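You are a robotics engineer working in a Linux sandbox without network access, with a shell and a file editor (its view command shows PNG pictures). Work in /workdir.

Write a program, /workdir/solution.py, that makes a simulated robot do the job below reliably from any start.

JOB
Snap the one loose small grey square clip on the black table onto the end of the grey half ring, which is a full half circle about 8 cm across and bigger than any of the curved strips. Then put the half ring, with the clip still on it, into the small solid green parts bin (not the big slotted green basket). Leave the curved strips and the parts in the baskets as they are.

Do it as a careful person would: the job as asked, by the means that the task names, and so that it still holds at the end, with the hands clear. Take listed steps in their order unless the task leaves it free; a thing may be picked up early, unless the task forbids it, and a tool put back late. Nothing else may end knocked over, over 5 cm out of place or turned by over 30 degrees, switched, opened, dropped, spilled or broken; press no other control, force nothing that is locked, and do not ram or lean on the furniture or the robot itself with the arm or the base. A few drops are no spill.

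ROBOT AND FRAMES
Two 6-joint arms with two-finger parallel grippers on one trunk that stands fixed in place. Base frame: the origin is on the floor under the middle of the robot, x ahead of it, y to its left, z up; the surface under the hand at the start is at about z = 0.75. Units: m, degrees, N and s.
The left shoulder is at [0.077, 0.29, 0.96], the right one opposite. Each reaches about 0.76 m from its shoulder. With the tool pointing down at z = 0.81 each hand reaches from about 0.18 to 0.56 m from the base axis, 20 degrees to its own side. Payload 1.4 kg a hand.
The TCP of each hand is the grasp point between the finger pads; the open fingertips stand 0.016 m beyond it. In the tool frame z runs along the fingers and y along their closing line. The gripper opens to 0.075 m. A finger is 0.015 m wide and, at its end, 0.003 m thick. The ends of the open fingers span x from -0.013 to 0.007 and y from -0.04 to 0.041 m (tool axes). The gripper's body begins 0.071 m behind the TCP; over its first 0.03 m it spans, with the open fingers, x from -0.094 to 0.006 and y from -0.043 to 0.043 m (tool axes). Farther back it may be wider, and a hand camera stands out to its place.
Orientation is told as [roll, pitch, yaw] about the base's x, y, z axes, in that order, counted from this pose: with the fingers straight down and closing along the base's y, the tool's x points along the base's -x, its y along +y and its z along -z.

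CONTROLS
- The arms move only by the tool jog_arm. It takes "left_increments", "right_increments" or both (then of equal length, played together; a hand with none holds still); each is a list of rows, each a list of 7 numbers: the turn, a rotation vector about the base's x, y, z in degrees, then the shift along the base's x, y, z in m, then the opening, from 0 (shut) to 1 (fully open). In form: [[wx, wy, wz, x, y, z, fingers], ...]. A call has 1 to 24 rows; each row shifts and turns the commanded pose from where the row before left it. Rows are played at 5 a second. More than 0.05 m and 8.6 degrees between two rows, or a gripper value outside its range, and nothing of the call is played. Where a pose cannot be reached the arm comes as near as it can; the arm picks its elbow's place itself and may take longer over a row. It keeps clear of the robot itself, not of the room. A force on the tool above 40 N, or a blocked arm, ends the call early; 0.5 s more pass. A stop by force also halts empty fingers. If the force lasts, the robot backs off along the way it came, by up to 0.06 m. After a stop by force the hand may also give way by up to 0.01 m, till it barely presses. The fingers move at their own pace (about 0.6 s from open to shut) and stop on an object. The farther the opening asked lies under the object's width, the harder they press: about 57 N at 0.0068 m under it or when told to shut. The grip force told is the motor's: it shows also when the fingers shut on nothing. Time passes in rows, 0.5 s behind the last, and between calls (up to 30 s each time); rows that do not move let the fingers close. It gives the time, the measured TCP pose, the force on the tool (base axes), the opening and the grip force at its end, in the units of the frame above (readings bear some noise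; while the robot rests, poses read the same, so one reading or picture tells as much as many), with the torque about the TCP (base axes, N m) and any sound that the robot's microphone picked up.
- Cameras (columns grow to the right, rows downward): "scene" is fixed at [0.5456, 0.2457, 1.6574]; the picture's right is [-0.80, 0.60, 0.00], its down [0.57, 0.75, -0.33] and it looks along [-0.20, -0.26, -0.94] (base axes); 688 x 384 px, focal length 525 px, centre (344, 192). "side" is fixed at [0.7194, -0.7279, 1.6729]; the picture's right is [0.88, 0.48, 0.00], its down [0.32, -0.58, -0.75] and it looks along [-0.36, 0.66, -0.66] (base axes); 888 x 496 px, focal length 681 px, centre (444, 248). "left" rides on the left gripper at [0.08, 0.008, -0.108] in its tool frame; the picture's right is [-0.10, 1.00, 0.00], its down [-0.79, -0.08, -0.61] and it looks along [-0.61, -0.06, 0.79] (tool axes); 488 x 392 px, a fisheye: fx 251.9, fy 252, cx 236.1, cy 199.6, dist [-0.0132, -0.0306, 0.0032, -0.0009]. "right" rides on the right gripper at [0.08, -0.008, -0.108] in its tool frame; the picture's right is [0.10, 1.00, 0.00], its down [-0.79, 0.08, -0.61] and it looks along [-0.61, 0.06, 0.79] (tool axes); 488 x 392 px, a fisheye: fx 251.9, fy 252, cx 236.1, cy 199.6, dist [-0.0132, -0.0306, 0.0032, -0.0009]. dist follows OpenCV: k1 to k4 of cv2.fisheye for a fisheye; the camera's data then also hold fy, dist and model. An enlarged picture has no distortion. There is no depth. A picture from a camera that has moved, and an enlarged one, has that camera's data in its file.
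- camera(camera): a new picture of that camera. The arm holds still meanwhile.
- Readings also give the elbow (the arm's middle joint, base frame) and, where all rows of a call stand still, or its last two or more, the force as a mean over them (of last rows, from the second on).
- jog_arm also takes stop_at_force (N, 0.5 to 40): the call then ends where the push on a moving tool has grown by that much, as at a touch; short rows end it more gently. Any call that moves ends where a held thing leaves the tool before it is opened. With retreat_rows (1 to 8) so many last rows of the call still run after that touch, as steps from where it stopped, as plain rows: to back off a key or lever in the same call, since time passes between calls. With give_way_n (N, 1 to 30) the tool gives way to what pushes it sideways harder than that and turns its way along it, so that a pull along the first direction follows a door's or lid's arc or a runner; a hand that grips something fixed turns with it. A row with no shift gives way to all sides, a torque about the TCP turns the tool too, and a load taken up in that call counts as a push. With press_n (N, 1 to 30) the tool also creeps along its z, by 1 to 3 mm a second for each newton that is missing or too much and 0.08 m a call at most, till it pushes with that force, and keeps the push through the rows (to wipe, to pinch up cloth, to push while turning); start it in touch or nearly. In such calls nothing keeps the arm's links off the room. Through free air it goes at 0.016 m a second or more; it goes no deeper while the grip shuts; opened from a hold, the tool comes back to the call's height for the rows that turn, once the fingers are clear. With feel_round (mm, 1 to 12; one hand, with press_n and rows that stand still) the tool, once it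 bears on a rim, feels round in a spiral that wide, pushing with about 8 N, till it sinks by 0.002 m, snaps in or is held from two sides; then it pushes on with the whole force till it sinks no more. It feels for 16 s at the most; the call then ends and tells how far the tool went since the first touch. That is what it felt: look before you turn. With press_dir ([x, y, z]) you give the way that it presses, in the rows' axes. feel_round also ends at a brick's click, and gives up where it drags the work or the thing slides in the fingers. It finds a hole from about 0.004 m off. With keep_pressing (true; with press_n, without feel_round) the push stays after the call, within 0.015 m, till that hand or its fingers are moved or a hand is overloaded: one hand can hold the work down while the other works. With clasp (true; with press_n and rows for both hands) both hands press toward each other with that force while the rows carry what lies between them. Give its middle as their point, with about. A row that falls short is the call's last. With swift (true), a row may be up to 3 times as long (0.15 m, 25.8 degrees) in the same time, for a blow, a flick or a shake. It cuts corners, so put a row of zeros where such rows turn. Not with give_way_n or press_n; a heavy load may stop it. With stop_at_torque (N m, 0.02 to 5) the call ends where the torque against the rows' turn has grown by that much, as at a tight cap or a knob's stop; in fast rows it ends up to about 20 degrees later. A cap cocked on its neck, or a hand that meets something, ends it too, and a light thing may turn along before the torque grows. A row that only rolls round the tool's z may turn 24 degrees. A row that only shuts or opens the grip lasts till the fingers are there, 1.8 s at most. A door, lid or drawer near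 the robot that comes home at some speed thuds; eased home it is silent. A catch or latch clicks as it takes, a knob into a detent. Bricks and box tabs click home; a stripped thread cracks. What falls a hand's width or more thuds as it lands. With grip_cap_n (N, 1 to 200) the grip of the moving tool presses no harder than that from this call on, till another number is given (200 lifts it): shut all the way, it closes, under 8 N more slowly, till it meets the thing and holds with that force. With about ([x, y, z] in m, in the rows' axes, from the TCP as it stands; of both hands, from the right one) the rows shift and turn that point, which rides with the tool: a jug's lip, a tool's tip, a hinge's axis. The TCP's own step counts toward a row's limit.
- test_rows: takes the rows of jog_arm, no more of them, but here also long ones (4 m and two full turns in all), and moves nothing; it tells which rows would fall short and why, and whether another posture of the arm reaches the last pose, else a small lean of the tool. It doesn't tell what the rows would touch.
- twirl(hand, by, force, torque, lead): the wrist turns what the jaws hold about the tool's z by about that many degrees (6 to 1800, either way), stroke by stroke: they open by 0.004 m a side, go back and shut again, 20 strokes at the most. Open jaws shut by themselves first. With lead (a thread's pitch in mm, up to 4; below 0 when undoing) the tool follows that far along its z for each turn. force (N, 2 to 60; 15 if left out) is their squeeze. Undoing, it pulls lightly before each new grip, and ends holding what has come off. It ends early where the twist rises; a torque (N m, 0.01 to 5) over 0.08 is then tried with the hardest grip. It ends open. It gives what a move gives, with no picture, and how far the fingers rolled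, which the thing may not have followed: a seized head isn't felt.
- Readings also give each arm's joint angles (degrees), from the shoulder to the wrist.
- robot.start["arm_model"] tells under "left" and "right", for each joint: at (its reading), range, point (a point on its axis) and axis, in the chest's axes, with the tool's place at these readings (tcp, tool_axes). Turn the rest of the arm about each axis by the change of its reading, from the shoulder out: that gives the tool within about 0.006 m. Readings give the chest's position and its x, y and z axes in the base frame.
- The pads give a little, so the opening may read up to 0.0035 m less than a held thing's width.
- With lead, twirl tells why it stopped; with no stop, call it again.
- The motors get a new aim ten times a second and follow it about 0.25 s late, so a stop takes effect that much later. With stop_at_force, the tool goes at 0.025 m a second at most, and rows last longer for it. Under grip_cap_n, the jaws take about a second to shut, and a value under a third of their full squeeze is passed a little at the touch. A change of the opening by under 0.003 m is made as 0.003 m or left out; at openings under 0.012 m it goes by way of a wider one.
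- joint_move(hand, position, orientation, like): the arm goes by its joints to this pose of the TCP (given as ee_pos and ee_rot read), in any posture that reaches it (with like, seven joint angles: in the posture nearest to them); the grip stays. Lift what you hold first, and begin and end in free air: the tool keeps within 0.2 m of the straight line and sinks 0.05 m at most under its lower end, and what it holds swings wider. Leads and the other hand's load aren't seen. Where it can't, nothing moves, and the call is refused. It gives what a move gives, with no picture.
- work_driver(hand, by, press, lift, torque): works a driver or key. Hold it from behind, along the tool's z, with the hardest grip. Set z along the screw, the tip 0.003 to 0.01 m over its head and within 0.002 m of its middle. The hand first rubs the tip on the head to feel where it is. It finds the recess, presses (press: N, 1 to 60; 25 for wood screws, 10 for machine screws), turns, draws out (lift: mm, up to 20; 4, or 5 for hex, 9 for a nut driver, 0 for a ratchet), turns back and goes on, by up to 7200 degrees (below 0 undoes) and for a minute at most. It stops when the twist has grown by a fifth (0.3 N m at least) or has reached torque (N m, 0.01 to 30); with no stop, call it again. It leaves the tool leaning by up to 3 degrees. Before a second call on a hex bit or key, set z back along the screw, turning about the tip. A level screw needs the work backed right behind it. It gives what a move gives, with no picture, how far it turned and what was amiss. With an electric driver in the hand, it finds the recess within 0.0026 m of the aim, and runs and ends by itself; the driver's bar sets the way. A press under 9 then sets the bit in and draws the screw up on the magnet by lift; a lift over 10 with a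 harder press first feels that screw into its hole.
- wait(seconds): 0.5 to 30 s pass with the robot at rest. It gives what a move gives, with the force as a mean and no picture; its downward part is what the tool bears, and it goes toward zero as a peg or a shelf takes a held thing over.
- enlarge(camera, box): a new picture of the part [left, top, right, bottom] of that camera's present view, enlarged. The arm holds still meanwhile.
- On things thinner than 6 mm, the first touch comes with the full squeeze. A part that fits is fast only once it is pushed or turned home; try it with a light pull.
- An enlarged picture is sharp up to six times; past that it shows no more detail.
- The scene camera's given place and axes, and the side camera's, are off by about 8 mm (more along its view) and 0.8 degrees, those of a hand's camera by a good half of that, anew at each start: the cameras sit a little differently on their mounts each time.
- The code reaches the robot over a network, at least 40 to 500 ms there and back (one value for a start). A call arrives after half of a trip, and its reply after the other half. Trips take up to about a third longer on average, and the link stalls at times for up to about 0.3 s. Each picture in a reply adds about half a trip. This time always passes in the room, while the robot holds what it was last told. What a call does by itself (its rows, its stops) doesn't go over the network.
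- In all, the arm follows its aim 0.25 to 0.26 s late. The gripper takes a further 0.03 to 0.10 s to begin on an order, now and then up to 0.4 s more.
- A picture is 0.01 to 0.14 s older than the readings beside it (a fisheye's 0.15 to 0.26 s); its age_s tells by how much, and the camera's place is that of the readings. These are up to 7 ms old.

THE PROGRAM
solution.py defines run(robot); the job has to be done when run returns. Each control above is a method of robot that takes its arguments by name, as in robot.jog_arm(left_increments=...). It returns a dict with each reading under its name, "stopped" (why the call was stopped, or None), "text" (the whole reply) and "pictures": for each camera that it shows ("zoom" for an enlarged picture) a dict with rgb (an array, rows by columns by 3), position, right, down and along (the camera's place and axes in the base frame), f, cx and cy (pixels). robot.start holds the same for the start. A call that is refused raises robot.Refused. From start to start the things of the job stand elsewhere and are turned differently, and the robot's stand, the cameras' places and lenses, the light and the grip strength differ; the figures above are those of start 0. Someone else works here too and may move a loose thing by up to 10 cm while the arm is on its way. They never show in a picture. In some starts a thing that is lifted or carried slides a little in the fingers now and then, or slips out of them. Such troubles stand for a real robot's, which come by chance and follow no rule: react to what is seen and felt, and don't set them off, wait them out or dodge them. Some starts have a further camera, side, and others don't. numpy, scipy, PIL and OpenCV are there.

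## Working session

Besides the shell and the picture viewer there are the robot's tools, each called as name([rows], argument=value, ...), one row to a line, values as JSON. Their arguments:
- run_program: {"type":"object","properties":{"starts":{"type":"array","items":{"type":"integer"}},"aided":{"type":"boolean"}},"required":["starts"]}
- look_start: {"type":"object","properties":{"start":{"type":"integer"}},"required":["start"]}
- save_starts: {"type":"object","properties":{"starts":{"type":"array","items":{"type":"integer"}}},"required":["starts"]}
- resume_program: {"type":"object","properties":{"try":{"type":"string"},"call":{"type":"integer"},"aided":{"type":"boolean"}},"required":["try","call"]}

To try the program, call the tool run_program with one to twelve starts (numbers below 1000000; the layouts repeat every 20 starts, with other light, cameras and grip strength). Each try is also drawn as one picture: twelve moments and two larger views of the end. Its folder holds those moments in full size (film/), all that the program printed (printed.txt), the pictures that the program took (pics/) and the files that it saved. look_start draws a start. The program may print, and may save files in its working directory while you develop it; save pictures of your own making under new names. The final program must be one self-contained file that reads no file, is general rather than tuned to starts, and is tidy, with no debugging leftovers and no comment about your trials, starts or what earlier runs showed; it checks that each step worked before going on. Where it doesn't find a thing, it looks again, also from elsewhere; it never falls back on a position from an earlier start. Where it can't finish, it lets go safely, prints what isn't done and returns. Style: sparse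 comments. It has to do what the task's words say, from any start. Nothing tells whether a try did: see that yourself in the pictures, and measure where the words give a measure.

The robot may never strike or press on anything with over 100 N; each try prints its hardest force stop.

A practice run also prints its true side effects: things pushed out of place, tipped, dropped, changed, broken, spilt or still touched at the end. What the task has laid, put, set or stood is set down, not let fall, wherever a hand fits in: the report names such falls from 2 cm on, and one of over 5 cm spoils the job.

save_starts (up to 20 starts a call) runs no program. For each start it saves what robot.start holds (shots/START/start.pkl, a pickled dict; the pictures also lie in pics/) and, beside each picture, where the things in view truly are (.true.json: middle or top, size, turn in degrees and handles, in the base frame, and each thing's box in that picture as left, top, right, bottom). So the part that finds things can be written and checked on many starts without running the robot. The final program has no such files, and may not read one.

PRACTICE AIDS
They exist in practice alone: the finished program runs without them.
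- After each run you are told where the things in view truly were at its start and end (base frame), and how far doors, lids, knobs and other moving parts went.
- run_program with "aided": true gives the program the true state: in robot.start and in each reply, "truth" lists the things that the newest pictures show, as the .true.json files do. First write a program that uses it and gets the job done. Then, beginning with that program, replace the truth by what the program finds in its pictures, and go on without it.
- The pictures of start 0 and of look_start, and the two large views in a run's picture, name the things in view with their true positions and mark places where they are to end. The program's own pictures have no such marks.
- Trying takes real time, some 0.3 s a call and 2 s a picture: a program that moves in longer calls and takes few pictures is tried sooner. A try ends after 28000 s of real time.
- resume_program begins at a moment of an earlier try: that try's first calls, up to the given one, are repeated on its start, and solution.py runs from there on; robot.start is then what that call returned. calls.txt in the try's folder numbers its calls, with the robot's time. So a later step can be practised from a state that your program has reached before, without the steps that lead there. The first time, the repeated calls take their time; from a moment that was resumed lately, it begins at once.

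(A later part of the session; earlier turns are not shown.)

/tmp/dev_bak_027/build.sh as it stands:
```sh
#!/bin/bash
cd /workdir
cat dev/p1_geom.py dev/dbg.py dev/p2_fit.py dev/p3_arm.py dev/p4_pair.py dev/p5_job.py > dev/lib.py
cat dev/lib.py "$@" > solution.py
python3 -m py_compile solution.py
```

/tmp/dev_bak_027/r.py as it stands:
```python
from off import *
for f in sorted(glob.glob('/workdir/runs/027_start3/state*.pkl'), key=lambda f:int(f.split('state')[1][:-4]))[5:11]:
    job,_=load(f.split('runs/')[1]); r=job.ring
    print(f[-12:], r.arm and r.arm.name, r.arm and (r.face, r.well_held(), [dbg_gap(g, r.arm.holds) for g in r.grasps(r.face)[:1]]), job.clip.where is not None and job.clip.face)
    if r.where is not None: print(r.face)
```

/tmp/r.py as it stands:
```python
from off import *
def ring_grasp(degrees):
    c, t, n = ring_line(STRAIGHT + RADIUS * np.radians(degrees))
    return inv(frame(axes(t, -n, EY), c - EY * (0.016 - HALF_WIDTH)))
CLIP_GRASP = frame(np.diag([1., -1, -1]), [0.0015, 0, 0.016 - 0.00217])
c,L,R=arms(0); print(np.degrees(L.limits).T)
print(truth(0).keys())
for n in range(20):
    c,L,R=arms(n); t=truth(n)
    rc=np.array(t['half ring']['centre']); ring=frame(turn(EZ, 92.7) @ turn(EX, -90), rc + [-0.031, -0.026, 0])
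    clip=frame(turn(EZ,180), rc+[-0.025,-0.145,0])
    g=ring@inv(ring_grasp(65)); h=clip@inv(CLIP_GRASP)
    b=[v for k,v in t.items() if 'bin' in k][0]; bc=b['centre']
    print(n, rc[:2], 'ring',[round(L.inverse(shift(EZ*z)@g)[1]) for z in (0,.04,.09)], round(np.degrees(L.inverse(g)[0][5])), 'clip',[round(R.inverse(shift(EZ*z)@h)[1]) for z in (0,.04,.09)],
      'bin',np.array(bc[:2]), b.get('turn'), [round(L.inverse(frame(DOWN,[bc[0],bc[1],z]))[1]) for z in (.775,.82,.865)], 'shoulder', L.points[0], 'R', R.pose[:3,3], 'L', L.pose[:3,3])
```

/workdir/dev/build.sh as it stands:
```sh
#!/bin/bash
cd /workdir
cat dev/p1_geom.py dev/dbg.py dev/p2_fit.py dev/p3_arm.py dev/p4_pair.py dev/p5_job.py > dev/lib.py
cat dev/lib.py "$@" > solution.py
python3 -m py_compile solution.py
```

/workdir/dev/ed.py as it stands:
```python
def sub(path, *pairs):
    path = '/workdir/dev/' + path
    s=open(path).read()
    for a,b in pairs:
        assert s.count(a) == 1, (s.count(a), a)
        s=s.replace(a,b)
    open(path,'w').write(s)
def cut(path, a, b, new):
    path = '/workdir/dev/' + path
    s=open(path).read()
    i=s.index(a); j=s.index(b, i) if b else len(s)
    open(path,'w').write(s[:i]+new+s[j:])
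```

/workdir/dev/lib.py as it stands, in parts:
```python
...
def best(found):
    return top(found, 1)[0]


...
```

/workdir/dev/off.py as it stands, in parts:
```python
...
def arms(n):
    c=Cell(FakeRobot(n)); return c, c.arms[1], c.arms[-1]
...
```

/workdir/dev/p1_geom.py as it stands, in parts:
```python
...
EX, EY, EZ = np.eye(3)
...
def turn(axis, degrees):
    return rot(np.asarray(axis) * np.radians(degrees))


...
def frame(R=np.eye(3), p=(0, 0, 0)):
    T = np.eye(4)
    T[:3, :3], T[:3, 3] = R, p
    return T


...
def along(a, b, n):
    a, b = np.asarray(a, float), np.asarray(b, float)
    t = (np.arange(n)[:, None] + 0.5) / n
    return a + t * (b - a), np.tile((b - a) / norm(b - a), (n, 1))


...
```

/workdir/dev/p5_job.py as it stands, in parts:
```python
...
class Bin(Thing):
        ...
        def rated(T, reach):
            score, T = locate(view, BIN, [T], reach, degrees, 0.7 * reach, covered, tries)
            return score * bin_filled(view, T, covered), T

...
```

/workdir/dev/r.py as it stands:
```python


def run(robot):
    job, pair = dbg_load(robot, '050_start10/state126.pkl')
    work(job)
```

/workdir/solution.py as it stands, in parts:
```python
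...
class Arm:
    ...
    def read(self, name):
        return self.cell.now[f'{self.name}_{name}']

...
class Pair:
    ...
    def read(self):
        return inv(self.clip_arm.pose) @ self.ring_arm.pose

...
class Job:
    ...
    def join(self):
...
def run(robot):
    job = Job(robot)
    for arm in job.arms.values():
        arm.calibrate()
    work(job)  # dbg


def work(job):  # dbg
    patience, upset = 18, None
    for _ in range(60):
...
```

```bash
cd /workdir; grep -v "mouth\|posts" runs/051_start10/log.txt | cut -c1-170 | sed -n 1,90p
```

```text
[133 203] clip on -0.343
[133 203] search ring 2 0.895 [352.82 112.89 761.44] mm [ -35.22  108.07 -101.55] deg
[136 210] sight ring 0.912 [ 6.61 -7.7   2.33] mm [0.07 0.84 0.01] deg
[140 214] sight ring 0.833 [ 0.16 -1.78 -0.25] mm [ 0.03 -0.17  0.25] deg
[145 219] sight ring 0.834 [ 0.9   0.49 -0.23] mm [-0.04 -0.02 -0.18] deg
[151 227] touch 13.862 [ 6.8  9.2 11.7 14.2 14.3 14.4]
[152 227] sight ring 0.824 [0.15 0.88 0.64] mm [-0.02  0.09  0.03] deg
[156 232] touch 8.0 [0.4 0.5 0.8]
[157 232] sight ring 0.822 [-0.24 -0.25 -0.03] mm [-0.06 -0.01 -0.07] deg
[157 232] at [1.13 0.47 0.63] mm [ 0.23  0.07 -0.91] deg
[161 239] held ring 0.776 [ 0.19 -0.74  1.16] mm [-0.35 -0.65  0.69] deg opening 2.2
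[169 257] sight clip 0.806 [-5.11 22.98 -3.13] mm [-4.07 -3.25  3.12] deg
[174 262] sight clip 0.805 [ 2.88 -0.67  0.1 ] mm [ 2.02  0.36 -0.22] deg
[177 265] sight clip 0.752 [-0.23 -0.03  1.05] mm [1.61 0.04 0.11] deg
[182 272] touch 12.46 [11.6 12.9 14.7 14.8 15. ]
[183 272] sight clip 0.707 [ 0.55 -0.38  0.6 ] mm [ 0.76 -0.13 -0.01] deg
[183 272] at [-0.87 -1.54 -1.91] mm [ 2.44 -0.16  0.07] deg
[187 279] held clip 0.711 [-1.63  0.12 -1.92] mm [ 0.6  -0.37 -0.18] deg opening 13.4
[187 279] meeting 0.08
[193 294] held ring 0.757 [-0.21  0.66 -0.17] mm [-0.63 -0.3  -0.26] deg opening 2.2
[198 300] held clip 0.708 [0.01 0.02 0.12] mm [ 0.81 -0.56  0.35] deg opening 13.4
[199 300] held ring 0.765 [-0.03 -0.03 -0.06] mm [-0.07 -0.07 -0.05] deg opening 2.2
[201 300] pair [0.65 0.84 0.54 0.77] X [40.08  2.53 18.79] mm [ 3.45  3.25 -1.95] deg 
[201 300] pair [0.66 0.6  0.54 0.79] X [40.9   1.93 18.19] mm [ 3.92  3.51 -1.83] deg SLID [3.15 0.2 ]
[201 300] pair [0.67 0.44 0.35 0.8 ] X [40.92  2.73 17.88] mm [-0.97  4.09 -2.01] deg SLID [3.28 0.11]
[205 307] pair [0.67 0.78 0.5  0.78] X [23.95 -1.73 -8.99] mm [-1.55  2.25 -1.04] deg 
[210 312] pair [0.72 0.81 0.46 0.78] X [12.87 -1.55 -5.8 ] mm [-0.09  1.94  0.73] deg 
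[213 315] pair [0.74 0.87 0.39 0.79] X [ 9.77  1.16 -7.39] mm [0.15 2.49 0.55] deg 
[216 319] pair [0.74 0.74 0.46 0.74] X [ 8.85 -1.22 -1.43] mm [1.14 1.44 0.72] deg 
[219 323] pair [0.75 0.65 0.57 0.77] X [10.11  0.27 -0.06] mm [ 0.65  1.66 -0.1 ] deg 
[222 326] pair [0.75 0.85 0.5  0.77] X [ 9.39 -0.57 -0.49] mm [ 0.19  2.32 -0.02] deg 
[225 330] pair [0.74 0.83 0.45 0.78] X [ 9.73  0.97 -2.62] mm [-0.34  2.25 -0.03] deg 
[228 334] pair [0.74 0.81 0.49 0.75] X [ 8.99 -1.15 -2.38] mm [-0.4   2.23 -0.04] deg 
[231 337] pair [0.76 0.84 0.44 0.76] X [ 6.99 -0.35  1.16] mm [-0.4   2.52 -0.73] deg 
[231 337] attempt 6.987 -0.349 1.162 error [0.01 0.65 0.07] aside -0.5
[234 341] pair [0.74 0.82 0.46 0.78] X [ 9.6  -0.4  -2.83] mm [-0.87  2.52 -0.03] deg 
[237 345] pair [0.75 0.82 0.51 0.76] X [ 6.97 -0.17  1.38] mm [-0.43  2.33 -0.75] deg 
[237 345] attempt 6.97 -0.175 1.378 error [-0.6   0.07  0.52] aside -0.325
[240 348] pair [0.71 0.82 0.46 0.77] X [10.15 -0.34 -3.46] mm [-0.88  1.9   0.05] deg 
[243 352] pair [0.72 0.78 0.49 0.72] X [10.14 -1.44 -1.21] mm [-0.25  2.24 -0.11] deg 
[246 356] pair [0.76 0.83 0.44 0.75] X [ 8.78  0.73 -2.9 ] mm [-0.65  2.27 -0.01] deg 
[249 359] pair [0.73 0.78 0.46 0.77] X [ 9.03 -1.49 -3.21] mm [-1.23  2.09  0.09] deg 
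[252 363] pair [0.75 0.84 0.5  0.78] X [ 8.67  0.85 -1.89] mm [-0.88  1.97  0.06] deg 
[255 367] pair [0.72 0.81 0.52 0.78] X [ 9.75 -0.32 -3.18] mm [-1.18  2.1  -0.03] deg 
[258 370] pair [0.73 0.78 0.46 0.79] X [ 3.08 -0.35  0.36] mm [-0.7   1.41  0.02] deg 
[258 370] attempt 3.082 -0.352 0.358 error [-0.75  0.09  0.87] aside -0.238
[261 373] pair [0.73 0.75 0.52 0.82] X [-2.45 -0.35  0.54] mm [-0.75  1.58 -0.25] deg 
[261 373] slide 6.0 1.5 push 2.467
[262 378] TEXT heard: snap
[262 378] press 16 True
[264 382] CLEAR ['left'] 7 hands 2@0 (2..31) table 59 bin 38 [array([0.34, 0.04, 0.83])] [array([0.32, 0.1 , 0.87])]
[266 384] held ring 0.762 [-0.14  0.66  0.01] mm [-0.46 -0.08 -0.21] deg opening 1.9
[266 384] CLEAR ['left'] 12 hands 37@0 (37..170) table 95 bin 51 [array([0.33, 0.1 , 0.87])] [array([0.29, 0.26, 0.89])]
[269 392] held ring 0.761 [-0.04  0.03 -0.02] mm [-0.1  -0.05  0.06] deg opening 1.9
[274 400] held ring 0.718 [-0.01 -0.06 -0.1 ] mm [-0.16 -0.15 -0.02] deg opening 1.9
[280 409] touch 12.0 [10.9 12.1 12.3 12.8]
[288 420] clip on 0.817
[288 420] search ring 2 0.731 [350.97  23.46 759.28] mm [-65.27  71.88 -72.36] deg
[291 427] search bin 3 0.728 [493.68 284.39 752.38] mm [-0.04 -0.79 95.27] deg
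[295 436] sight ring 0.668 [-3.57 -4.72 -0.73] mm [-0.08 -0.41  0.36] deg
[298 439] sight ring 0.665 [-1.45  0.31  1.32] mm [ 0.25 -0.09 -0.25] deg
[300 441] sight ring 0.687 [-0.26  0.37 -0.26] mm [-0.09  0.01 -0.12] deg
[304 446] touch 11.895 [11.6 13.1 13.4 13.4]
[305 446] sight ring 0.654 [-1.85  0.14 -0.04] mm [ 0.4  -2.49  0.41] deg
[305 446] at [-2.45 -1.15 -0.77] mm [ 0.38 -2.21  0.12] deg
[309 453] held ring 0.632 [ 1.74 -2.02  2.1 ] mm [-0.31  2.41  0.89] deg opening 2.6
[310 453] held ring 0.648 [-0.02 -0.   -0.03] mm [-0.   -0.06 -0.09] deg opening 2.6
[310 453] placing 15.686 [501.33 276.49 779.24] mm [-3.16 -9.89 22.22] deg
[315 463] held ring 0.734 [ 0.05  0.1  -0.07] mm [-0.21  0.01 -0.02] deg opening 2.6
[316 463] sight bin 0.704 [ 0.1  -0.3  -1.03] mm [-1.08  0.71 -0.53] deg
[320 470] sight bin 0.558 [1.48 0.17 0.71] mm [ 0.29 -0.43  0.16] deg
[320 470] over [ 0.68 -0.33  0.27] [-1.18 -1.41 87.08]
[320 470] CLEAR ['left'] 3 hands 415@0 (415..416) table 46 bin -28 [array([0.5 , 0.28, 0.87])] [array([0.5 , 0.28, 0.82])]
[323 473] sight bin 0.61 [ 0.72 -0.2  -0.82] mm [-0.71 -0.66  0.21] deg
[323 473] over [0.39 1.03 0.09] [ 0.75 -0.7  39.73]
[324 473] held ring 0.63 [-0.15  0.29  0.15] mm [0.06 0.07 0.37] deg opening 2.6
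[327 479] CLEAR ['left'] 9 hands 413@5 (418..413) table 21 bin -52 [array([0.5 , 0.28, 0.78])] [array([0.5 , 0.28, 0.88])]
[328 481] out [ 2.26  1.85 84.43]
[332 484] clip on 0.666
[332 484] search ring 3 0.654 [528.25 318.9  762.71] mm [-63.63  71.06 -72.68] deg
[336 489] search bin 3 0.714 [493.33 282.12 752.27] mm [-0.08 -0.64 95.03] deg
[336 489] in bin [ 33.51 -41.76   2.97] mm [ -11.47 -119.97  125.71] deg [ 13.17 -12.57   1.22]
```

```bash
cd /workdir/dev; sed -i 's#050_start10/state126#050_start19/state166#' r.py; ./build.sh dev/r.py; sed -n '164,170p' ../runs/050_start19/calls.txt
```

```text
164 233.3 s jog_arm
165 234.3 s jog_arm
166 236.2 s jog_arm
167 238.1 s jog_arm
168 239.3 s jog_arm
169 242.3 s jog_arm
170 243.3 s jog_arm
```

resume_program(try="050_start19", call=167)

```text
start 19: the program ran to its end; ended at 550 s after 252 calls; force stops 0; side effects: none; picture: runs/052_start19/film.png
truly, at the start (base frame, m): half ring middle [0.402, -0.025, 0.754], turned -103.0 degrees; green spare bin middle [0.479, 0.263, 0.787], turned -84.0 degrees; parts scale tare button middle [0.414, -0.523, 0.769], slid to -0.0 (shut 0.0, open 0.002); counter key middle [0.429, -0.29, 0.808], slid to -0.0 (shut 0.0, open 0.006); reset knob middle [0.427, -0.319, 0.78], turned to -0.0 degrees (shut 0.0, open 360.0); tally counter middle [0.425, -0.29, 0.773], turned -90.0 degrees; parts scale middle [0.5, -0.468, 0.759], turned -90.0 degrees; grey clip middle [0.377, -0.17, 0.752], turned -90.0 degrees
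truly, at the end (base frame, m): half ring middle [0.468, 0.276, 0.759], turned 44.0 degrees; green spare bin middle [0.479, 0.263, 0.787], turned -84.0 degrees; counter key middle [0.429, -0.29, 0.808], slid to -0.0 (shut 0.0, open 0.006); tally counter middle [0.425, -0.29, 0.773], turned -90.0 degrees; reset knob middle [0.427, -0.319, 0.78], turned to -0.0 degrees (shut 0.0, open 360.0); grey clip middle [0.502, 0.294, 0.762], turned 54.0 degrees; parts scale tare button middle [0.414, -0.523, 0.769], slid to -0.0 (shut 0.0, open 0.002); parts scale middle [0.5, -0.468, 0.759], turned -90.0 degrees; small screwdriver middle [0.666, -0.235, 0.757], turned -140.0 degrees
truly, parts that move: parts scale tare button slides from 0 (shut) to 2 (open) mm: -0 at the start, -0 to -0 on the way, -0 at the end; counter key slides from 0 (shut) to 6 (open) mm: -0 at the start, -0 to -0 on the way, -0 at the end; reset knob turns from 0 (shut) to 360 (open) degrees: -0 at the start, -0 to -0 on the way, -0 at the end
Done: the half ring lies in the bin with the clip on its end.
```

```bash
cd /workdir; grep  "pair\|attempt\|TROUBLE\|slide\|press\|held clip\| at \|search\|STOP" runs/052_start19/log.txt | cut -c1-120 | sed -n 1,70p
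```

```text
[173 247] search ring 2 0.876 [337.89 -34.01 754.63] mm [-65.05  74.23 -76.34] deg
[204 281] at [ 0.82 -0.79 -0.81] mm [ 0.57  1.68 -0.16] deg
[208 287] held clip 0.751 [ 0.55  0.07 -0.55] mm [ 0.26  1.56 -0.09] deg opening 13.3
[209 287] held clip 0.756 [ 0.    0.   -0.01] mm [0.   0.01 0.01] deg opening 13.3
[214 296] held clip 0.713 [-0.02 -0.01  0.03] mm [ 0.19 -0.05  0.12] deg opening 13.3
[229 316] search clip 3 0.807 [310.17  89.55 755.68] mm [155.56  89.84   3.58] deg
[260 348] at [ 0.26  0.21 -0.05] mm [ 0.08 -0.2  -0.07] deg
[283 377] at [-0.01 -1.27 -1.71] mm [ 0.38  0.14 -0.12] deg
[287 383] held clip 0.849 [ 0.55  0.22 -2.06] mm [ 0.66 -0.01  1.07] deg opening 13.3
[298 401] held clip 0.837 [ 0.01 -0.04  0.11] mm [ 0.12 -0.23 -0.13] deg opening 13.3
[301 401] pair [0.81 0.85 0.61 0.77] X [33.74  0.44 16.13] mm [-1.34 -2.37  2.23] deg 
[301 401] pair [0.81 0.85 0.61 0.77] X [33.75  0.44 16.11] mm [-1.34 -2.35  2.23] deg 
[301 401] pair [0.79 0.8  0.61 0.78] X [33.06  0.46 16.01] mm [-1.46 -1.83  2.22] deg SLID [2.33 0.26]
[306 408] pair [0.83 0.88 0.27 0.78] X [23.25  0.1  -7.28] mm [-0.31  1.66 -0.53] deg 
[312 412] pair [0.84 0.92 0.18 0.59] X [14.22  0.83 -4.86] mm [ 0.22  2.85 -0.12] deg SLID [1.03 2.88]
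[313 412] held clip 0.833 [ 0.05 -0.04 -0.14] mm [-0.33 -0.71 -0.2 ] deg opening 13.3
[316 412] pair [0.82 0.74 0.24 0.76] X [14.05  0.87 -5.74] mm [-0.18  4.2  -0.32] deg 
[316 412] pair [0.82 0.19 0.45 0.76] X [ 37.9  -24.17   6.88] mm [-19.44 -25.33  16.58] deg 
[316 412] pair [0.82 0.73 0.26 0.74] X [14.11  0.62 -4.86] mm [ 0.14  3.1  -0.42] deg 
[319 419] pair [0.86 0.83 0.31 0.74] X [10.13 -0.27 -3.34] mm [0.12 0.73 0.08] deg 
[322 422] pair [0.85 0.89 0.31 0.79] X [10.32 -0.61 -2.88] mm [ 0.2   1.09 -0.16] deg 
[325 425] pair [0.85 0.86 0.4  0.75] X [6.25 0.13 1.34] mm [ 0.5   0.28 -0.58] deg 
[325 425] attempt 6.247 0.135 1.338 error [-1.32  0.11  0.57] aside -0.5
[328 428] pair [0.85 0.91 0.43 0.73] X [10.42 -0.66 -2.9 ] mm [ 0.06  1.09 -0.12] deg 
[331 432] pair [0.86 0.83 0.43 0.75] X [ 3.84 -0.38  0.58] mm [ 0.46  1.01 -0.47] deg 
[331 432] attempt 3.838 -0.377 0.579 error [-1.42  0.09  0.59] aside -0.567
[334 434] pair [0.88 0.83 0.42 0.75] X [-3.13 -0.35  0.72] mm [ 0.41  0.45 -0.34] deg 
[334 434] slide 6.0 1.5 push 1.036
[335 438] press 16 True
[361 477] search ring 2 0.834 [370.22  20.68 760.56] mm [-44.42  89.91 -92.3 ] deg
[364 482] search bin 3 0.714 [480.77 265.37 750.32] mm [  3.12  -1.23 -86.64] deg
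[381 502] at [-1.37 -0.81 -2.75] mm [-0.45 -0.16  0.2 ] deg
[410 538] search ring 3 0.724 [504.01 303.91 762.55] mm [-61.32  71.36 -70.02] deg
[414 542] search bin 3 0.719 [481.67 265.08 751.04] mm [  3.4   -1.25 -86.6 ] deg
```

```bash
cd /workdir/dev; cat > final.sh <<'E'
#!/bin/bash
cd /workdir
python3 - <<'P'
import re
s=''.join(open(f'dev/{n}.py').read().strip('\n')+'\n\n\n' for n in ('p1_geom','p2_fit','p3_arm','p4_pair','p5_job'))
s=s.replace('    work(job)  # dbg\n\n\ndef work(job):  # dbg\n','')
s=''.join(l for l in s.splitlines(True) if not l.rstrip().endswith('# dbg'))
open('solution.py','w').write(s.rstrip('\n')+'\n')
P
python3 -m py_compile solution.py
E
chmod +x final.sh; ./final.sh; cd ..; wc solution.py; grep -n -i "dbg" solution.py; awk 'length>120{print FILENAME": "FNR": "length": "$0}' solution.py; python3 - <<'E'
import ast,re,collections
s=open('/workdir/solution.py').read(); t=ast.parse(s)
names=collections.Counter(re.findall(r'\w+',s))
defs=[n.name for n in ast.walk(t) if isinstance(n,(ast.FunctionDef,ast.ClassDef))]+[x.id for n in ast.walk(t) if isinstance(n,ast.Assign) for tg in n.targets for x in ast.walk(tg) if isinstance(x,ast.Name)]
print([d for d in set(defs) if names[d]<2])
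for f in ast.walk(t):
    if isinstance(f,ast.FunctionDef):
        st={x.id for x in ast.walk(f) if isinstance(x,ast.Name) and isinstance(x.ctx,ast.Store)}|{a.arg for a in f.args.args}
        ld={x.id for x in ast.walk(f) if isinstance(x,ast.Name) and isinstance(x.ctx,ast.Load)}
        u=st-ld-{'_','self'}
        if u: print(f.name,u)
E
```

```text
 1437  8598 66250 solution.py
solution.py: 187: 122:         lines += [along(c + u * t - 0.9 * w, c + u * t + 0.9 * w, 14), along(c + u * w - 0.7 * t, c + u * w + 0.7 * t, 4)]
solution.py: 1020: 121:         found = best([rated(guesses[0] @ frame(turn(EZ, a), EY * y), reach) for y in (0, -0.05, 0.05) for a in (0, 180)])
solution.py: 1215: 122:         options += [(arm, about_tips(turn(EY, lean) @ turn(EZ, spin)) @ grasp, False, 6) for lean in (0, 15, -15, 30, -30)
[]
```

```bash
cd /workdir/dev; python3 - <<'E'
from ed import *
sub('p1_geom.py', ('''        lines += [along(c + u * t - 0.9 * w, c + u * t + 0.9 * w, 14), along(c + u * w - 0.7 * t, c + u * w + 0.7 * t, 4)]
''','''        lines += [along(c + u * t - 0.9 * w, c + u * t + 0.9 * w, 14),
                  along(c + u * w - 0.7 * t, c + u * w + 0.7 * t, 4)]
'''))
sub('p5_job.py', ('''        found = best([rated(guesses[0] @ frame(turn(EZ, a), EY * y), reach) for y in (0, -0.05, 0.05) for a in (0, 180)])
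''','''        found = best([rated(guesses[0] @ frame(turn(EZ, a), EY * y), reach)
                      for y in (0, -0.05, 0.05) for a in (0, 180)])
'''),('''@ grasp, False, 6) for lean in (0, 15, -15, 30, -30)
                    for arm in (wanted, self.arms[-wanted.side]) for grasp in grasps for spin in (0, 180)]
''','''@ grasp, False, 6)
                    for lean in (0, 15, -15, 30, -30) for arm in (wanted, self.arms[-wanted.side])
                    for grasp in grasps for spin in (0, 180)]
'''))
E
./build.sh; cat sum.sh
```

```text
#!/bin/bash
# brief digest of the logs of a run
for d in /workdir/runs/$1_start*; do echo "== $(basename $d) looks $(grep -c pair $d/log.txt) attempts $(grep -c attempt $d/log.txt) press $(grep press $d/log.txt | awk '{printf "%s ", $4}')"; grep -E "TROUBLE|STOPPED|TEXT|confirm" $d/log.txt | grep -v "heard: snap" | cut -c1-${2:-170}; done
```

run_program(starts=[38,39,40,41,42,43,44,45,46,47,53,59])

```text
start 38: the program ran to its end; ended at 197 s after 153 calls; force stops 0; side effects: none; picture: runs/053_start38/film.png
truly, at the start (base frame, m): half ring middle [0.452, -0.025, 0.754], turned -103.0 degrees; green spare bin middle [0.534, 0.212, 0.787], turned 130.0 degrees; grey clip middle [0.427, -0.17, 0.752], turned -90.0 degrees; counter key middle [0.479, -0.29, 0.808], slid to -0.0 (shut 0.0, open 0.006); tally counter middle [0.475, -0.29, 0.773], turned -90.0 degrees; reset knob middle [0.477, -0.319, 0.78], turned to -0.0 degrees (shut 0.0, open 360.0)
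truly, at the end (base frame, m): half ring middle [0.465, 0.286, 0.759], turned 61.0 degrees; green spare bin middle [0.477, 0.282, 0.787], turned 130.0 degrees; counter key middle [0.479, -0.29, 0.808], slid to -0.0 (shut 0.0, open 0.006); tally counter middle [0.475, -0.29, 0.773], turned -90.0 degrees; reset knob middle [0.477, -0.319, 0.78], turned to -0.0 degrees (shut 0.0, open 360.0); grey clip middle [0.492, 0.312, 0.762], turned 59.0 degrees; parts scale tare button middle [0.464, -0.523, 0.769], slid to -0.0 (shut 0.0, open 0.002); parts scale middle [0.55, -0.468, 0.759], turned -90.0 degrees
truly, parts that move: counter key slides from 0 (shut) to 6 (open) mm: -0 at the start, -0 to -0 on the way, -0 at the end; reset knob turns from 0 (shut) to 360 (open) degrees: -0 at the start, -0 to -0 on the way, -0 at the end; parts scale tare button slides from 0 (shut) to 2 (open) mm: -0 at the start, -0 to -0 on the way, -0 at the end
Trying again: the bin is no longer where it was.
Done: the half ring lies in the bin with the clip on its end.

start 39: the program ran to its end; ended at 196 s after 158 calls; force stops 0; side effects: none; picture: runs/053_start39/film.png
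truly, at the start (base frame, m): half ring middle [0.402, -0.025, 0.754], turned -103.0 degrees; green spare bin middle [0.479, 0.263, 0.787], turned -84.0 degrees; parts scale tare button middle [0.414, -0.523, 0.769], slid to -0.0 (shut 0.0, open 0.002); counter key middle [0.429, -0.29, 0.808], slid to -0.0 (shut 0.0, open 0.006); reset knob middle [0.427, -0.319, 0.78], turned to -0.0 degrees (shut 0.0, open 360.0); tally counter middle [0.425, -0.29, 0.773], turned -90.0 degrees; parts scale middle [0.5, -0.468, 0.759], turned -90.0 degrees; grey clip middle [0.377, -0.17, 0.752], turned -90.0 degrees
truly, at the end (base frame, m): half ring middle [0.467, 0.258, 0.759], turned 84.0 degrees; green spare bin middle [0.477, 0.265, 0.787], turned -82.0 degrees; counter key middle [0.429, -0.29, 0.808], slid to -0.0 (shut 0.0, open 0.006); tally counter middle [0.425, -0.29, 0.773], turned -90.0 degrees; reset knob middle [0.427, -0.319, 0.78], turned to -0.0 degrees (shut 0.0, open 360.0); grey clip middle [0.481, 0.293, 0.762], turned 72.0 degrees; parts scale tare button middle [0.414, -0.523, 0.769], slid to -0.0 (shut 0.0, open 0.002); parts scale middle [0.5, -0.468, 0.759], turned -90.0 degrees; small screwdriver middle [0.666, -0.235, 0.757], turned -140.0 degrees
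truly, parts that move: parts scale tare button slides from 0 (shut) to 2 (open) mm: -0 at the start, -0 to -0 on the way, -0 at the end; counter key slides from 0 (shut) to 6 (open) mm: -0 at the start, -0 to -0 on the way, -0 at the end; reset knob turns from 0 (shut) to 360 (open) degrees: -0 at the start, -0 to -0 on the way, -0 at the end
Done: the half ring lies in the bin with the clip on its end.

start 40: the program ran to its end; ended at 174 s after 160 calls; force stops 0; side effects: none; picture: runs/053_start40/film.png
truly, at the start (base frame, m): half ring middle [0.402, -0.025, 0.754], turned -103.0 degrees; green spare bin middle [0.527, 0.166, 0.787], turned -178.0 degrees; grey clip middle [0.377, -0.17, 0.752], turned -90.0 degrees; counter key middle [0.429, -0.29, 0.808], slid to -0.0 (shut 0.0, open 0.006); tally counter middle [0.425, -0.29, 0.773], turned -90.0 degrees; reset knob middle [0.427, -0.319, 0.78], turned to -0.0 degrees (shut 0.0, open 360.0)
truly, at the end (base frame, m): half ring middle [0.542, 0.172, 0.759], turned -69.0 degrees; green spare bin middle [0.527, 0.166, 0.787], turned -178.0 degrees; counter key middle [0.429, -0.29, 0.808], slid to -0.0 (shut 0.0, open 0.006); tally counter middle [0.425, -0.29, 0.773], turned -90.0 degrees; reset knob middle [0.427, -0.319, 0.78], turned to -0.0 degrees (shut 0.0, open 360.0); grey clip middle [0.544, 0.134, 0.762], turned -75.0 degrees; parts scale tare button middle [0.414, -0.523, 0.769], slid to -0.0 (shut 0.0, open 0.002); parts scale middle [0.5, -0.468, 0.759], turned -90.0 degrees; small screwdriver middle [0.666, -0.235, 0.757], turned -140.0 degrees
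truly, parts that move: counter key slides from 0 (shut) to 6 (open) mm: -0 at the start, -0 to -0 on the way, -0 at the end; reset knob turns from 0 (shut) to 360 (open) degrees: -0 at the start, -0 to -0 on the way, -0 at the end; parts scale tare button slides from 0 (shut) to 2 (open) mm: -0 at the start, -0 to -0 on the way, -0 at the end
Done: the half ring lies in the bin with the clip on its end.

start 41: the program ran to its end; ended at 253 s after 147 calls; force stops 0; side effects: none; picture: runs/053_start41/film.png
truly, at the start (base frame, m): half ring middle [0.402, 0.025, 0.754], turned -103.0 degrees; green spare bin middle [0.489, 0.311, 0.787], turned 112.0 degrees; grey clip middle [0.377, -0.12, 0.752], turned -90.0 degrees; counter key middle [0.429, -0.24, 0.808], slid to -0.0 (shut 0.0, open 0.006); tally counter middle [0.425, -0.24, 0.773], turned -90.0 degrees; reset knob middle [0.427, -0.269, 0.78], turned to -0.0 degrees (shut 0.0, open 360.0)
truly, at the end (base frame, m): half ring middle [0.483, 0.302, 0.759], turned 108.0 degrees; green spare bin middle [0.487, 0.312, 0.787], turned 113.0 degrees; counter key middle [0.429, -0.24, 0.808], slid to -0.0 (shut 0.0, open 0.006); reset knob middle [0.427, -0.269, 0.78], turned to -0.0 degrees (shut 0.0, open 360.0); tally counter middle [0.425, -0.24, 0.773], turned -90.0 degrees; grey clip middle [0.482, 0.34, 0.762], turned 102.0 degrees; parts scale tare button middle [0.414, -0.473, 0.769], slid to -0.0 (shut 0.0, open 0.002); parts scale middle [0.5, -0.418, 0.759], turned -90.0 degrees; small screwdriver middle [0.666, -0.185, 0.757], turned -140.0 degrees
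truly, parts that move: counter key slides from 0 (shut) to 6 (open) mm: -0 at the start, -0 to -0 on the way, -0 at the end; reset knob turns from 0 (shut) to 360 (open) degrees: -0 at the start, -0 to -0 on the way, -0 at the end; parts scale tare button slides from 0 (shut) to 2 (open) mm: -0 at the start, -0 to -0 on the way, -0 at the end
Done: the half ring lies in the bin with the clip on its end.

start 42: the program ran to its end; ended at 181 s after 165 calls; force stops 0; side effects: none; picture: runs/053_start42/film.png
truly, at the start (base frame, m): half ring middle [0.452, 0.025, 0.754], turned -103.0 degrees; green spare bin middle [0.566, 0.245, 0.787], turned -112.0 degrees; grey clip middle [0.427, -0.12, 0.752], turned -90.0 degrees; counter key middle [0.479, -0.24, 0.808], slid to -0.0 (shut 0.0, open 0.006); tally counter middle [0.475, -0.24, 0.773], turned -90.0 degrees; reset knob middle [0.477, -0.269, 0.78], turned to -0.0 degrees (shut 0.0, open 360.0)
truly, at the end (base frame, m): half ring middle [0.556, 0.244, 0.759], turned 60.0 degrees; green spare bin middle [0.566, 0.245, 0.787], turned -112.0 degrees; counter key middle [0.479, -0.24, 0.808], slid to -0.0 (shut 0.0, open 0.006); reset knob middle [0.477, -0.269, 0.78], turned to -0.0 degrees (shut 0.0, open 360.0); tally counter middle [0.475, -0.24, 0.773], turned -90.0 degrees; parts scale tare button middle [0.464, -0.473, 0.769], slid to -0.0 (shut 0.0, open 0.002); grey clip middle [0.583, 0.27, 0.762], turned 56.0 degrees; parts scale middle [0.55, -0.418, 0.759], turned -90.0 degrees
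truly, parts that move: counter key slides from 0 (shut) to 6 (open) mm: -0 at the start, -0 to -0 on the way, -0 at the end; reset knob turns from 0 (shut) to 360 (open) degrees: -0 at the start, -0 to -0 on the way, -0 at the end; parts scale tare button slides from 0 (shut) to 2 (open) mm: -0 at the start, -0 to -0 on the way, -0 at the end
Done: the half ring lies in the bin with the clip on its end.

start 43: the program ran to its end; ended at 288 s after 172 calls; force stops 0; side effects: none; picture: runs/053_start43/film.png
truly, at the start (base frame, m): half ring middle [0.402, -0.025, 0.754], turned -103.0 degrees; green spare bin middle [0.512, 0.147, 0.787], turned -13.0 degrees; grey clip middle [0.377, -0.17, 0.752], turned -90.0 degrees; counter key middle [0.429, -0.29, 0.808], slid to -0.0 (shut 0.0, open 0.006); tally counter middle [0.425, -0.29, 0.773], turned -90.0 degrees; reset knob middle [0.427, -0.319, 0.78], turned to -0.0 degrees (shut 0.0, open 360.0); parts scale middle [0.5, -0.468, 0.759], turned -90.0 degrees
truly, at the end (base frame, m): half ring middle [0.499, 0.141, 0.759], turned 112.0 degrees; green spare bin middle [0.512, 0.147, 0.787], turned -13.0 degrees; counter key middle [0.429, -0.29, 0.808], slid to -0.0 (shut 0.0, open 0.006); tally counter middle [0.425, -0.29, 0.773], turned -90.0 degrees; reset knob middle [0.427, -0.319, 0.78], turned to -0.0 degrees (shut 0.0, open 360.0); grey clip middle [0.495, 0.179, 0.762], turned 105.0 degrees; parts scale tare button middle [0.414, -0.523, 0.769], slid to -0.0 (shut 0.0, open 0.002); parts scale middle [0.5, -0.468, 0.759], turned -90.0 degrees; small screwdriver middle [0.666, -0.235, 0.757], turned -140.0 degrees
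truly, parts that move: counter key slides from 0 (shut) to 6 (open) mm: -0 at the start, -0 to -0 on the way, -0 at the end; reset knob turns from 0 (shut) to 360 (open) degrees: -0 at the start, -0 to -0 on the way, -0 at the end; parts scale tare button slides from 0 (shut) to 2 (open) mm: -0 at the start, -0 to -0 on the way, -0 at the end
Trying again: the bin is no longer where it was.
Done: the half ring lies in the bin with the clip on its end.

start 44: the program ran to its end; ended at 176 s after 156 calls; force stops 0; side effects: none; picture: runs/053_start44/film.png
truly, at the start (base frame, m): half ring middle [0.402, -0.025, 0.754], turned -103.0 degrees; green spare bin middle [0.544, 0.214, 0.787], turned 130.0 degrees; grey clip middle [0.377, -0.17, 0.752], turned -90.0 degrees; counter key middle [0.429, -0.29, 0.808], slid to -0.0 (shut 0.0, open 0.006); tally counter middle [0.425, -0.29, 0.773], turned -90.0 degrees; reset knob middle [0.427, -0.319, 0.78], turned to -0.0 degrees (shut 0.0, open 360.0)
truly, at the end (base frame, m): half ring middle [0.533, 0.219, 0.759], turned 68.0 degrees; green spare bin middle [0.544, 0.214, 0.787], turned 130.0 degrees; counter key middle [0.429, -0.29, 0.808], slid to -0.0 (shut 0.0, open 0.006); tally counter middle [0.425, -0.29, 0.773], turned -90.0 degrees; reset knob middle [0.427, -0.319, 0.78], turned to -0.0 degrees (shut 0.0, open 360.0); grey clip middle [0.557, 0.249, 0.762], turned 59.0 degrees; parts scale tare button middle [0.414, -0.523, 0.769], slid to -0.0 (shut 0.0, open 0.002); parts scale middle [0.5, -0.468, 0.759], turned -90.0 degrees; small screwdriver middle [0.666, -0.235, 0.757], turned -140.0 degrees
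truly, parts that move: counter key slides from 0 (shut) to 6 (open) mm: -0 at the start, -0 to -0 on the way, -0 at the end; reset knob turns from 0 (shut) to 360 (open) degrees: -0 at the start, -0 to -0 on the way, -0 at the end; parts scale tare button slides from 0 (shut) to 2 (open) mm: -0 at the start, -0 to -0 on the way, -0 at the end
Done: the half ring lies in the bin with the clip on its end.

start 45: the program ran to its end; ended at 234 s after 151 calls; force stops 0; side effects: none; picture: runs/053_start45/film.png
truly, at the start (base frame, m): half ring middle [0.402, -0.025, 0.754], turned -103.0 degrees; green spare bin middle [0.575, 0.211, 0.787], turned -93.0 degrees; grey clip middle [0.377, -0.17, 0.752], turned -90.0 degrees; counter key middle [0.429, -0.29, 0.808], slid to -0.0 (shut 0.0, open 0.006); tally counter middle [0.425, -0.29, 0.773], turned -90.0 degrees; reset knob middle [0.427, -0.319, 0.78], turned to -0.0 degrees (shut 0.0, open 360.0)
truly, at the end (base frame, m): half ring middle [0.598, 0.215, 0.759], turned -98.0 degrees; green spare bin middle [0.576, 0.209, 0.787], turned -93.0 degrees; counter key middle [0.429, -0.29, 0.808], slid to -0.0 (shut 0.0, open 0.006); tally counter middle [0.425, -0.29, 0.773], turned -90.0 degrees; reset knob middle [0.427, -0.319, 0.78], turned to -0.0 degrees (shut 0.0, open 360.0); parts scale tare button middle [0.414, -0.523, 0.769], slid to -0.0 (shut 0.0, open 0.002); grey clip middle [0.583, 0.18, 0.762], turned -101.0 degrees; parts scale middle [0.5, -0.468, 0.759], turned -90.0 degrees; small screwdriver middle [0.666, -0.235, 0.757], turned -140.0 degrees
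truly, parts that move: counter key slides from 0 (shut) to 6 (open) mm: -0 at the start, -0 to -0 on the way, -0 at the end; reset knob turns from 0 (shut) to 360 (open) degrees: -0 at the start, -0 to -0 on the way, -0 at the end; parts scale tare button slides from 0 (shut) to 2 (open) mm: -0 at the start, -0 to -0 on the way, -0 at the end
Done: the half ring lies in the bin with the clip on its end.

start 46: the program ran to its end; ended at 239 s after 162 calls; force stops 0; side effects: none; picture: runs/053_start46/film.png
truly, at the start (base frame, m): half ring middle [0.402, -0.025, 0.754], turned -103.0 degrees; green spare bin middle [0.476, 0.268, 0.787], turned -62.0 degrees; grey clip middle [0.377, -0.17, 0.752], turned -90.0 degrees; counter key middle [0.429, -0.29, 0.808], slid to -0.0 (shut 0.0, open 0.006); tally counter middle [0.425, -0.29, 0.773], turned -90.0 degrees; reset knob middle [0.427, -0.319, 0.78], turned to -0.0 degrees (shut 0.0, open 360.0)
truly, at the end (base frame, m): half ring middle [0.468, 0.256, 0.759], turned 119.0 degrees; green spare bin middle [0.473, 0.268, 0.787], turned -61.0 degrees; counter key middle [0.429, -0.29, 0.808], slid to -0.0 (shut 0.0, open 0.006); tally counter middle [0.425, -0.29, 0.773], turned -90.0 degrees; reset knob middle [0.427, -0.319, 0.78], turned to -0.0 degrees (shut 0.0, open 360.0); grey clip middle [0.459, 0.293, 0.762], turned 106.0 degrees; parts scale tare button middle [0.414, -0.523, 0.769], slid to -0.0 (shut 0.0, open 0.002); parts scale middle [0.5, -0.468, 0.759], turned -90.0 degrees; small screwdriver middle [0.666, -0.235, 0.757], turned -140.0 degrees
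truly, parts that move: counter key slides from 0 (shut) to 6 (open) mm: -0 at the start, -0 to -0 on the way, -0 at the end; reset knob turns from 0 (shut) to 360 (open) degrees: -0 at the start, -0 to -0 on the way, -0 at the end; parts scale tare button slides from 0 (shut) to 2 (open) mm: -0 at the start, -0 to -0 on the way, -0 at the end
Done: the half ring lies in the bin with the clip on its end.

start 47: the program ran to its end; ended at 198 s after 161 calls; force stops 0; side effects: none; picture: runs/053_start47/film.png
truly, at the start (base frame, m): half ring middle [0.452, -0.075, 0.754], turned -103.0 degrees; green spare bin middle [0.539, 0.219, 0.787], turned 53.0 degrees; grey clip middle [0.427, -0.22, 0.752], turned -90.0 degrees; counter key middle [0.479, -0.34, 0.808], slid to -0.0 (shut 0.0, open 0.006); tally counter middle [0.475, -0.34, 0.773], turned -90.0 degrees; reset knob middle [0.477, -0.369, 0.78], turned to -0.0 degrees (shut 0.0, open 360.0)
truly, at the end (base frame, m): half ring middle [0.531, 0.217, 0.759], turned 48.0 degrees; green spare bin middle [0.539, 0.219, 0.787], turned 53.0 degrees; counter key middle [0.479, -0.34, 0.808], slid to -0.0 (shut 0.0, open 0.006); tally counter middle [0.475, -0.34, 0.773], turned -90.0 degrees; reset knob middle [0.477, -0.369, 0.78], turned to -0.0 degrees (shut 0.0, open 360.0); grey clip middle [0.563, 0.237, 0.762], turned 41.0 degrees; parts scale tare button middle [0.464, -0.573, 0.769], slid to -0.0 (shut 0.0, open 0.002); parts scale middle [0.55, -0.518, 0.759], turned -90.0 degrees
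truly, parts that move: counter key slides from 0 (shut) to 6 (open) mm: -0 at the start, -0 to -0 on the way, -0 at the end; reset knob turns from 0 (shut) to 360 (open) degrees: -0 at the start, -0 to -0 on the way, -0 at the end; parts scale tare button slides from 0 (shut) to 2 (open) mm: -0 at the start, -0 to -0 on the way, -0 at the end
Done: the half ring lies in the bin with the clip on its end.

start 53: the program ran to its end; ended at 187 s after 168 calls; force stops 0; side effects: none; picture: runs/053_start53/film.png
truly, at the start (base frame, m): half ring middle [0.402, -0.025, 0.754], turned -103.0 degrees; green spare bin middle [0.488, 0.239, 0.787], turned -4.0 degrees; grey clip middle [0.377, -0.17, 0.752], turned -90.0 degrees; counter key middle [0.429, -0.29, 0.808], slid to -0.0 (shut 0.0, open 0.006); tally counter middle [0.425, -0.29, 0.773], turned -90.0 degrees; reset knob middle [0.427, -0.319, 0.78], turned to -0.0 degrees (shut 0.0, open 360.0)
truly, at the end (base frame, m): half ring middle [0.479, 0.223, 0.759], turned 111.0 degrees; green spare bin middle [0.488, 0.239, 0.787], turned -4.0 degrees; counter key middle [0.429, -0.29, 0.808], slid to -0.0 (shut 0.0, open 0.006); tally counter middle [0.425, -0.29, 0.773], turned -90.0 degrees; reset knob middle [0.427, -0.319, 0.78], turned to -0.0 degrees (shut 0.0, open 360.0); grey clip middle [0.476, 0.261, 0.762], turned 114.0 degrees; parts scale tare button middle [0.414, -0.523, 0.769], slid to -0.0 (shut 0.0, open 0.002); parts scale middle [0.5, -0.468, 0.759], turned -90.0 degrees; small screwdriver middle [0.666, -0.235, 0.757], turned -140.0 degrees
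truly, parts that move: counter key slides from 0 (shut) to 6 (open) mm: -0 at the start, -0 to -0 on the way, -0 at the end; reset knob turns from 0 (shut) to 360 (open) degrees: -0 at the start, -0 to -0 on the way, -0 at the end; parts scale tare button slides from 0 (shut) to 2 (open) mm: -0 at the start, -0 to -0 on the way, -0 at the end
Done: the half ring lies in the bin with the clip on its end.

start 59: the program ran to its end; ended at 197 s after 163 calls; force stops 0; side effects: none; picture: runs/053_start59/film.png
truly, at the start (base frame, m): half ring middle [0.402, -0.025, 0.754], turned -103.0 degrees; green spare bin middle [0.479, 0.263, 0.787], turned -84.0 degrees; grey clip middle [0.377, -0.17, 0.752], turned -90.0 degrees; counter key middle [0.429, -0.29, 0.808], slid to -0.0 (shut 0.0, open 0.006); tally counter middle [0.425, -0.29, 0.773], turned -90.0 degrees; reset knob middle [0.427, -0.319, 0.78], turned to -0.0 degrees (shut 0.0, open 360.0)
truly, at the end (base frame, m): half ring middle [0.47, 0.273, 0.759], turned 54.0 degrees; green spare bin middle [0.479, 0.263, 0.787], turned -84.0 degrees; counter key middle [0.429, -0.29, 0.808], slid to -0.0 (shut 0.0, open 0.006); tally counter middle [0.425, -0.29, 0.773], turned -90.0 degrees; reset knob middle [0.427, -0.319, 0.78], turned to -0.0 degrees (shut 0.0, open 360.0); grey clip middle [0.5, 0.296, 0.762], turned 49.0 degrees; parts scale tare button middle [0.414, -0.523, 0.769], slid to -0.0 (shut 0.0, open 0.002); parts scale middle [0.5, -0.468, 0.759], turned -90.0 degrees; small screwdriver middle [0.666, -0.235, 0.757], turned -140.0 degrees
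truly, parts that move: counter key slides from 0 (shut) to 6 (open) mm: -0 at the start, -0 to -0 on the way, -0 at the end; reset knob turns from 0 (shut) to 360 (open) degrees: -0 at the start, -0 to -0 on the way, -0 at the end; parts scale tare button slides from 0 (shut) to 2 (open) mm: -0 at the start, -0 to -0 on the way, -0 at the end
Done: the half ring lies in the bin with the clip on its end.
```

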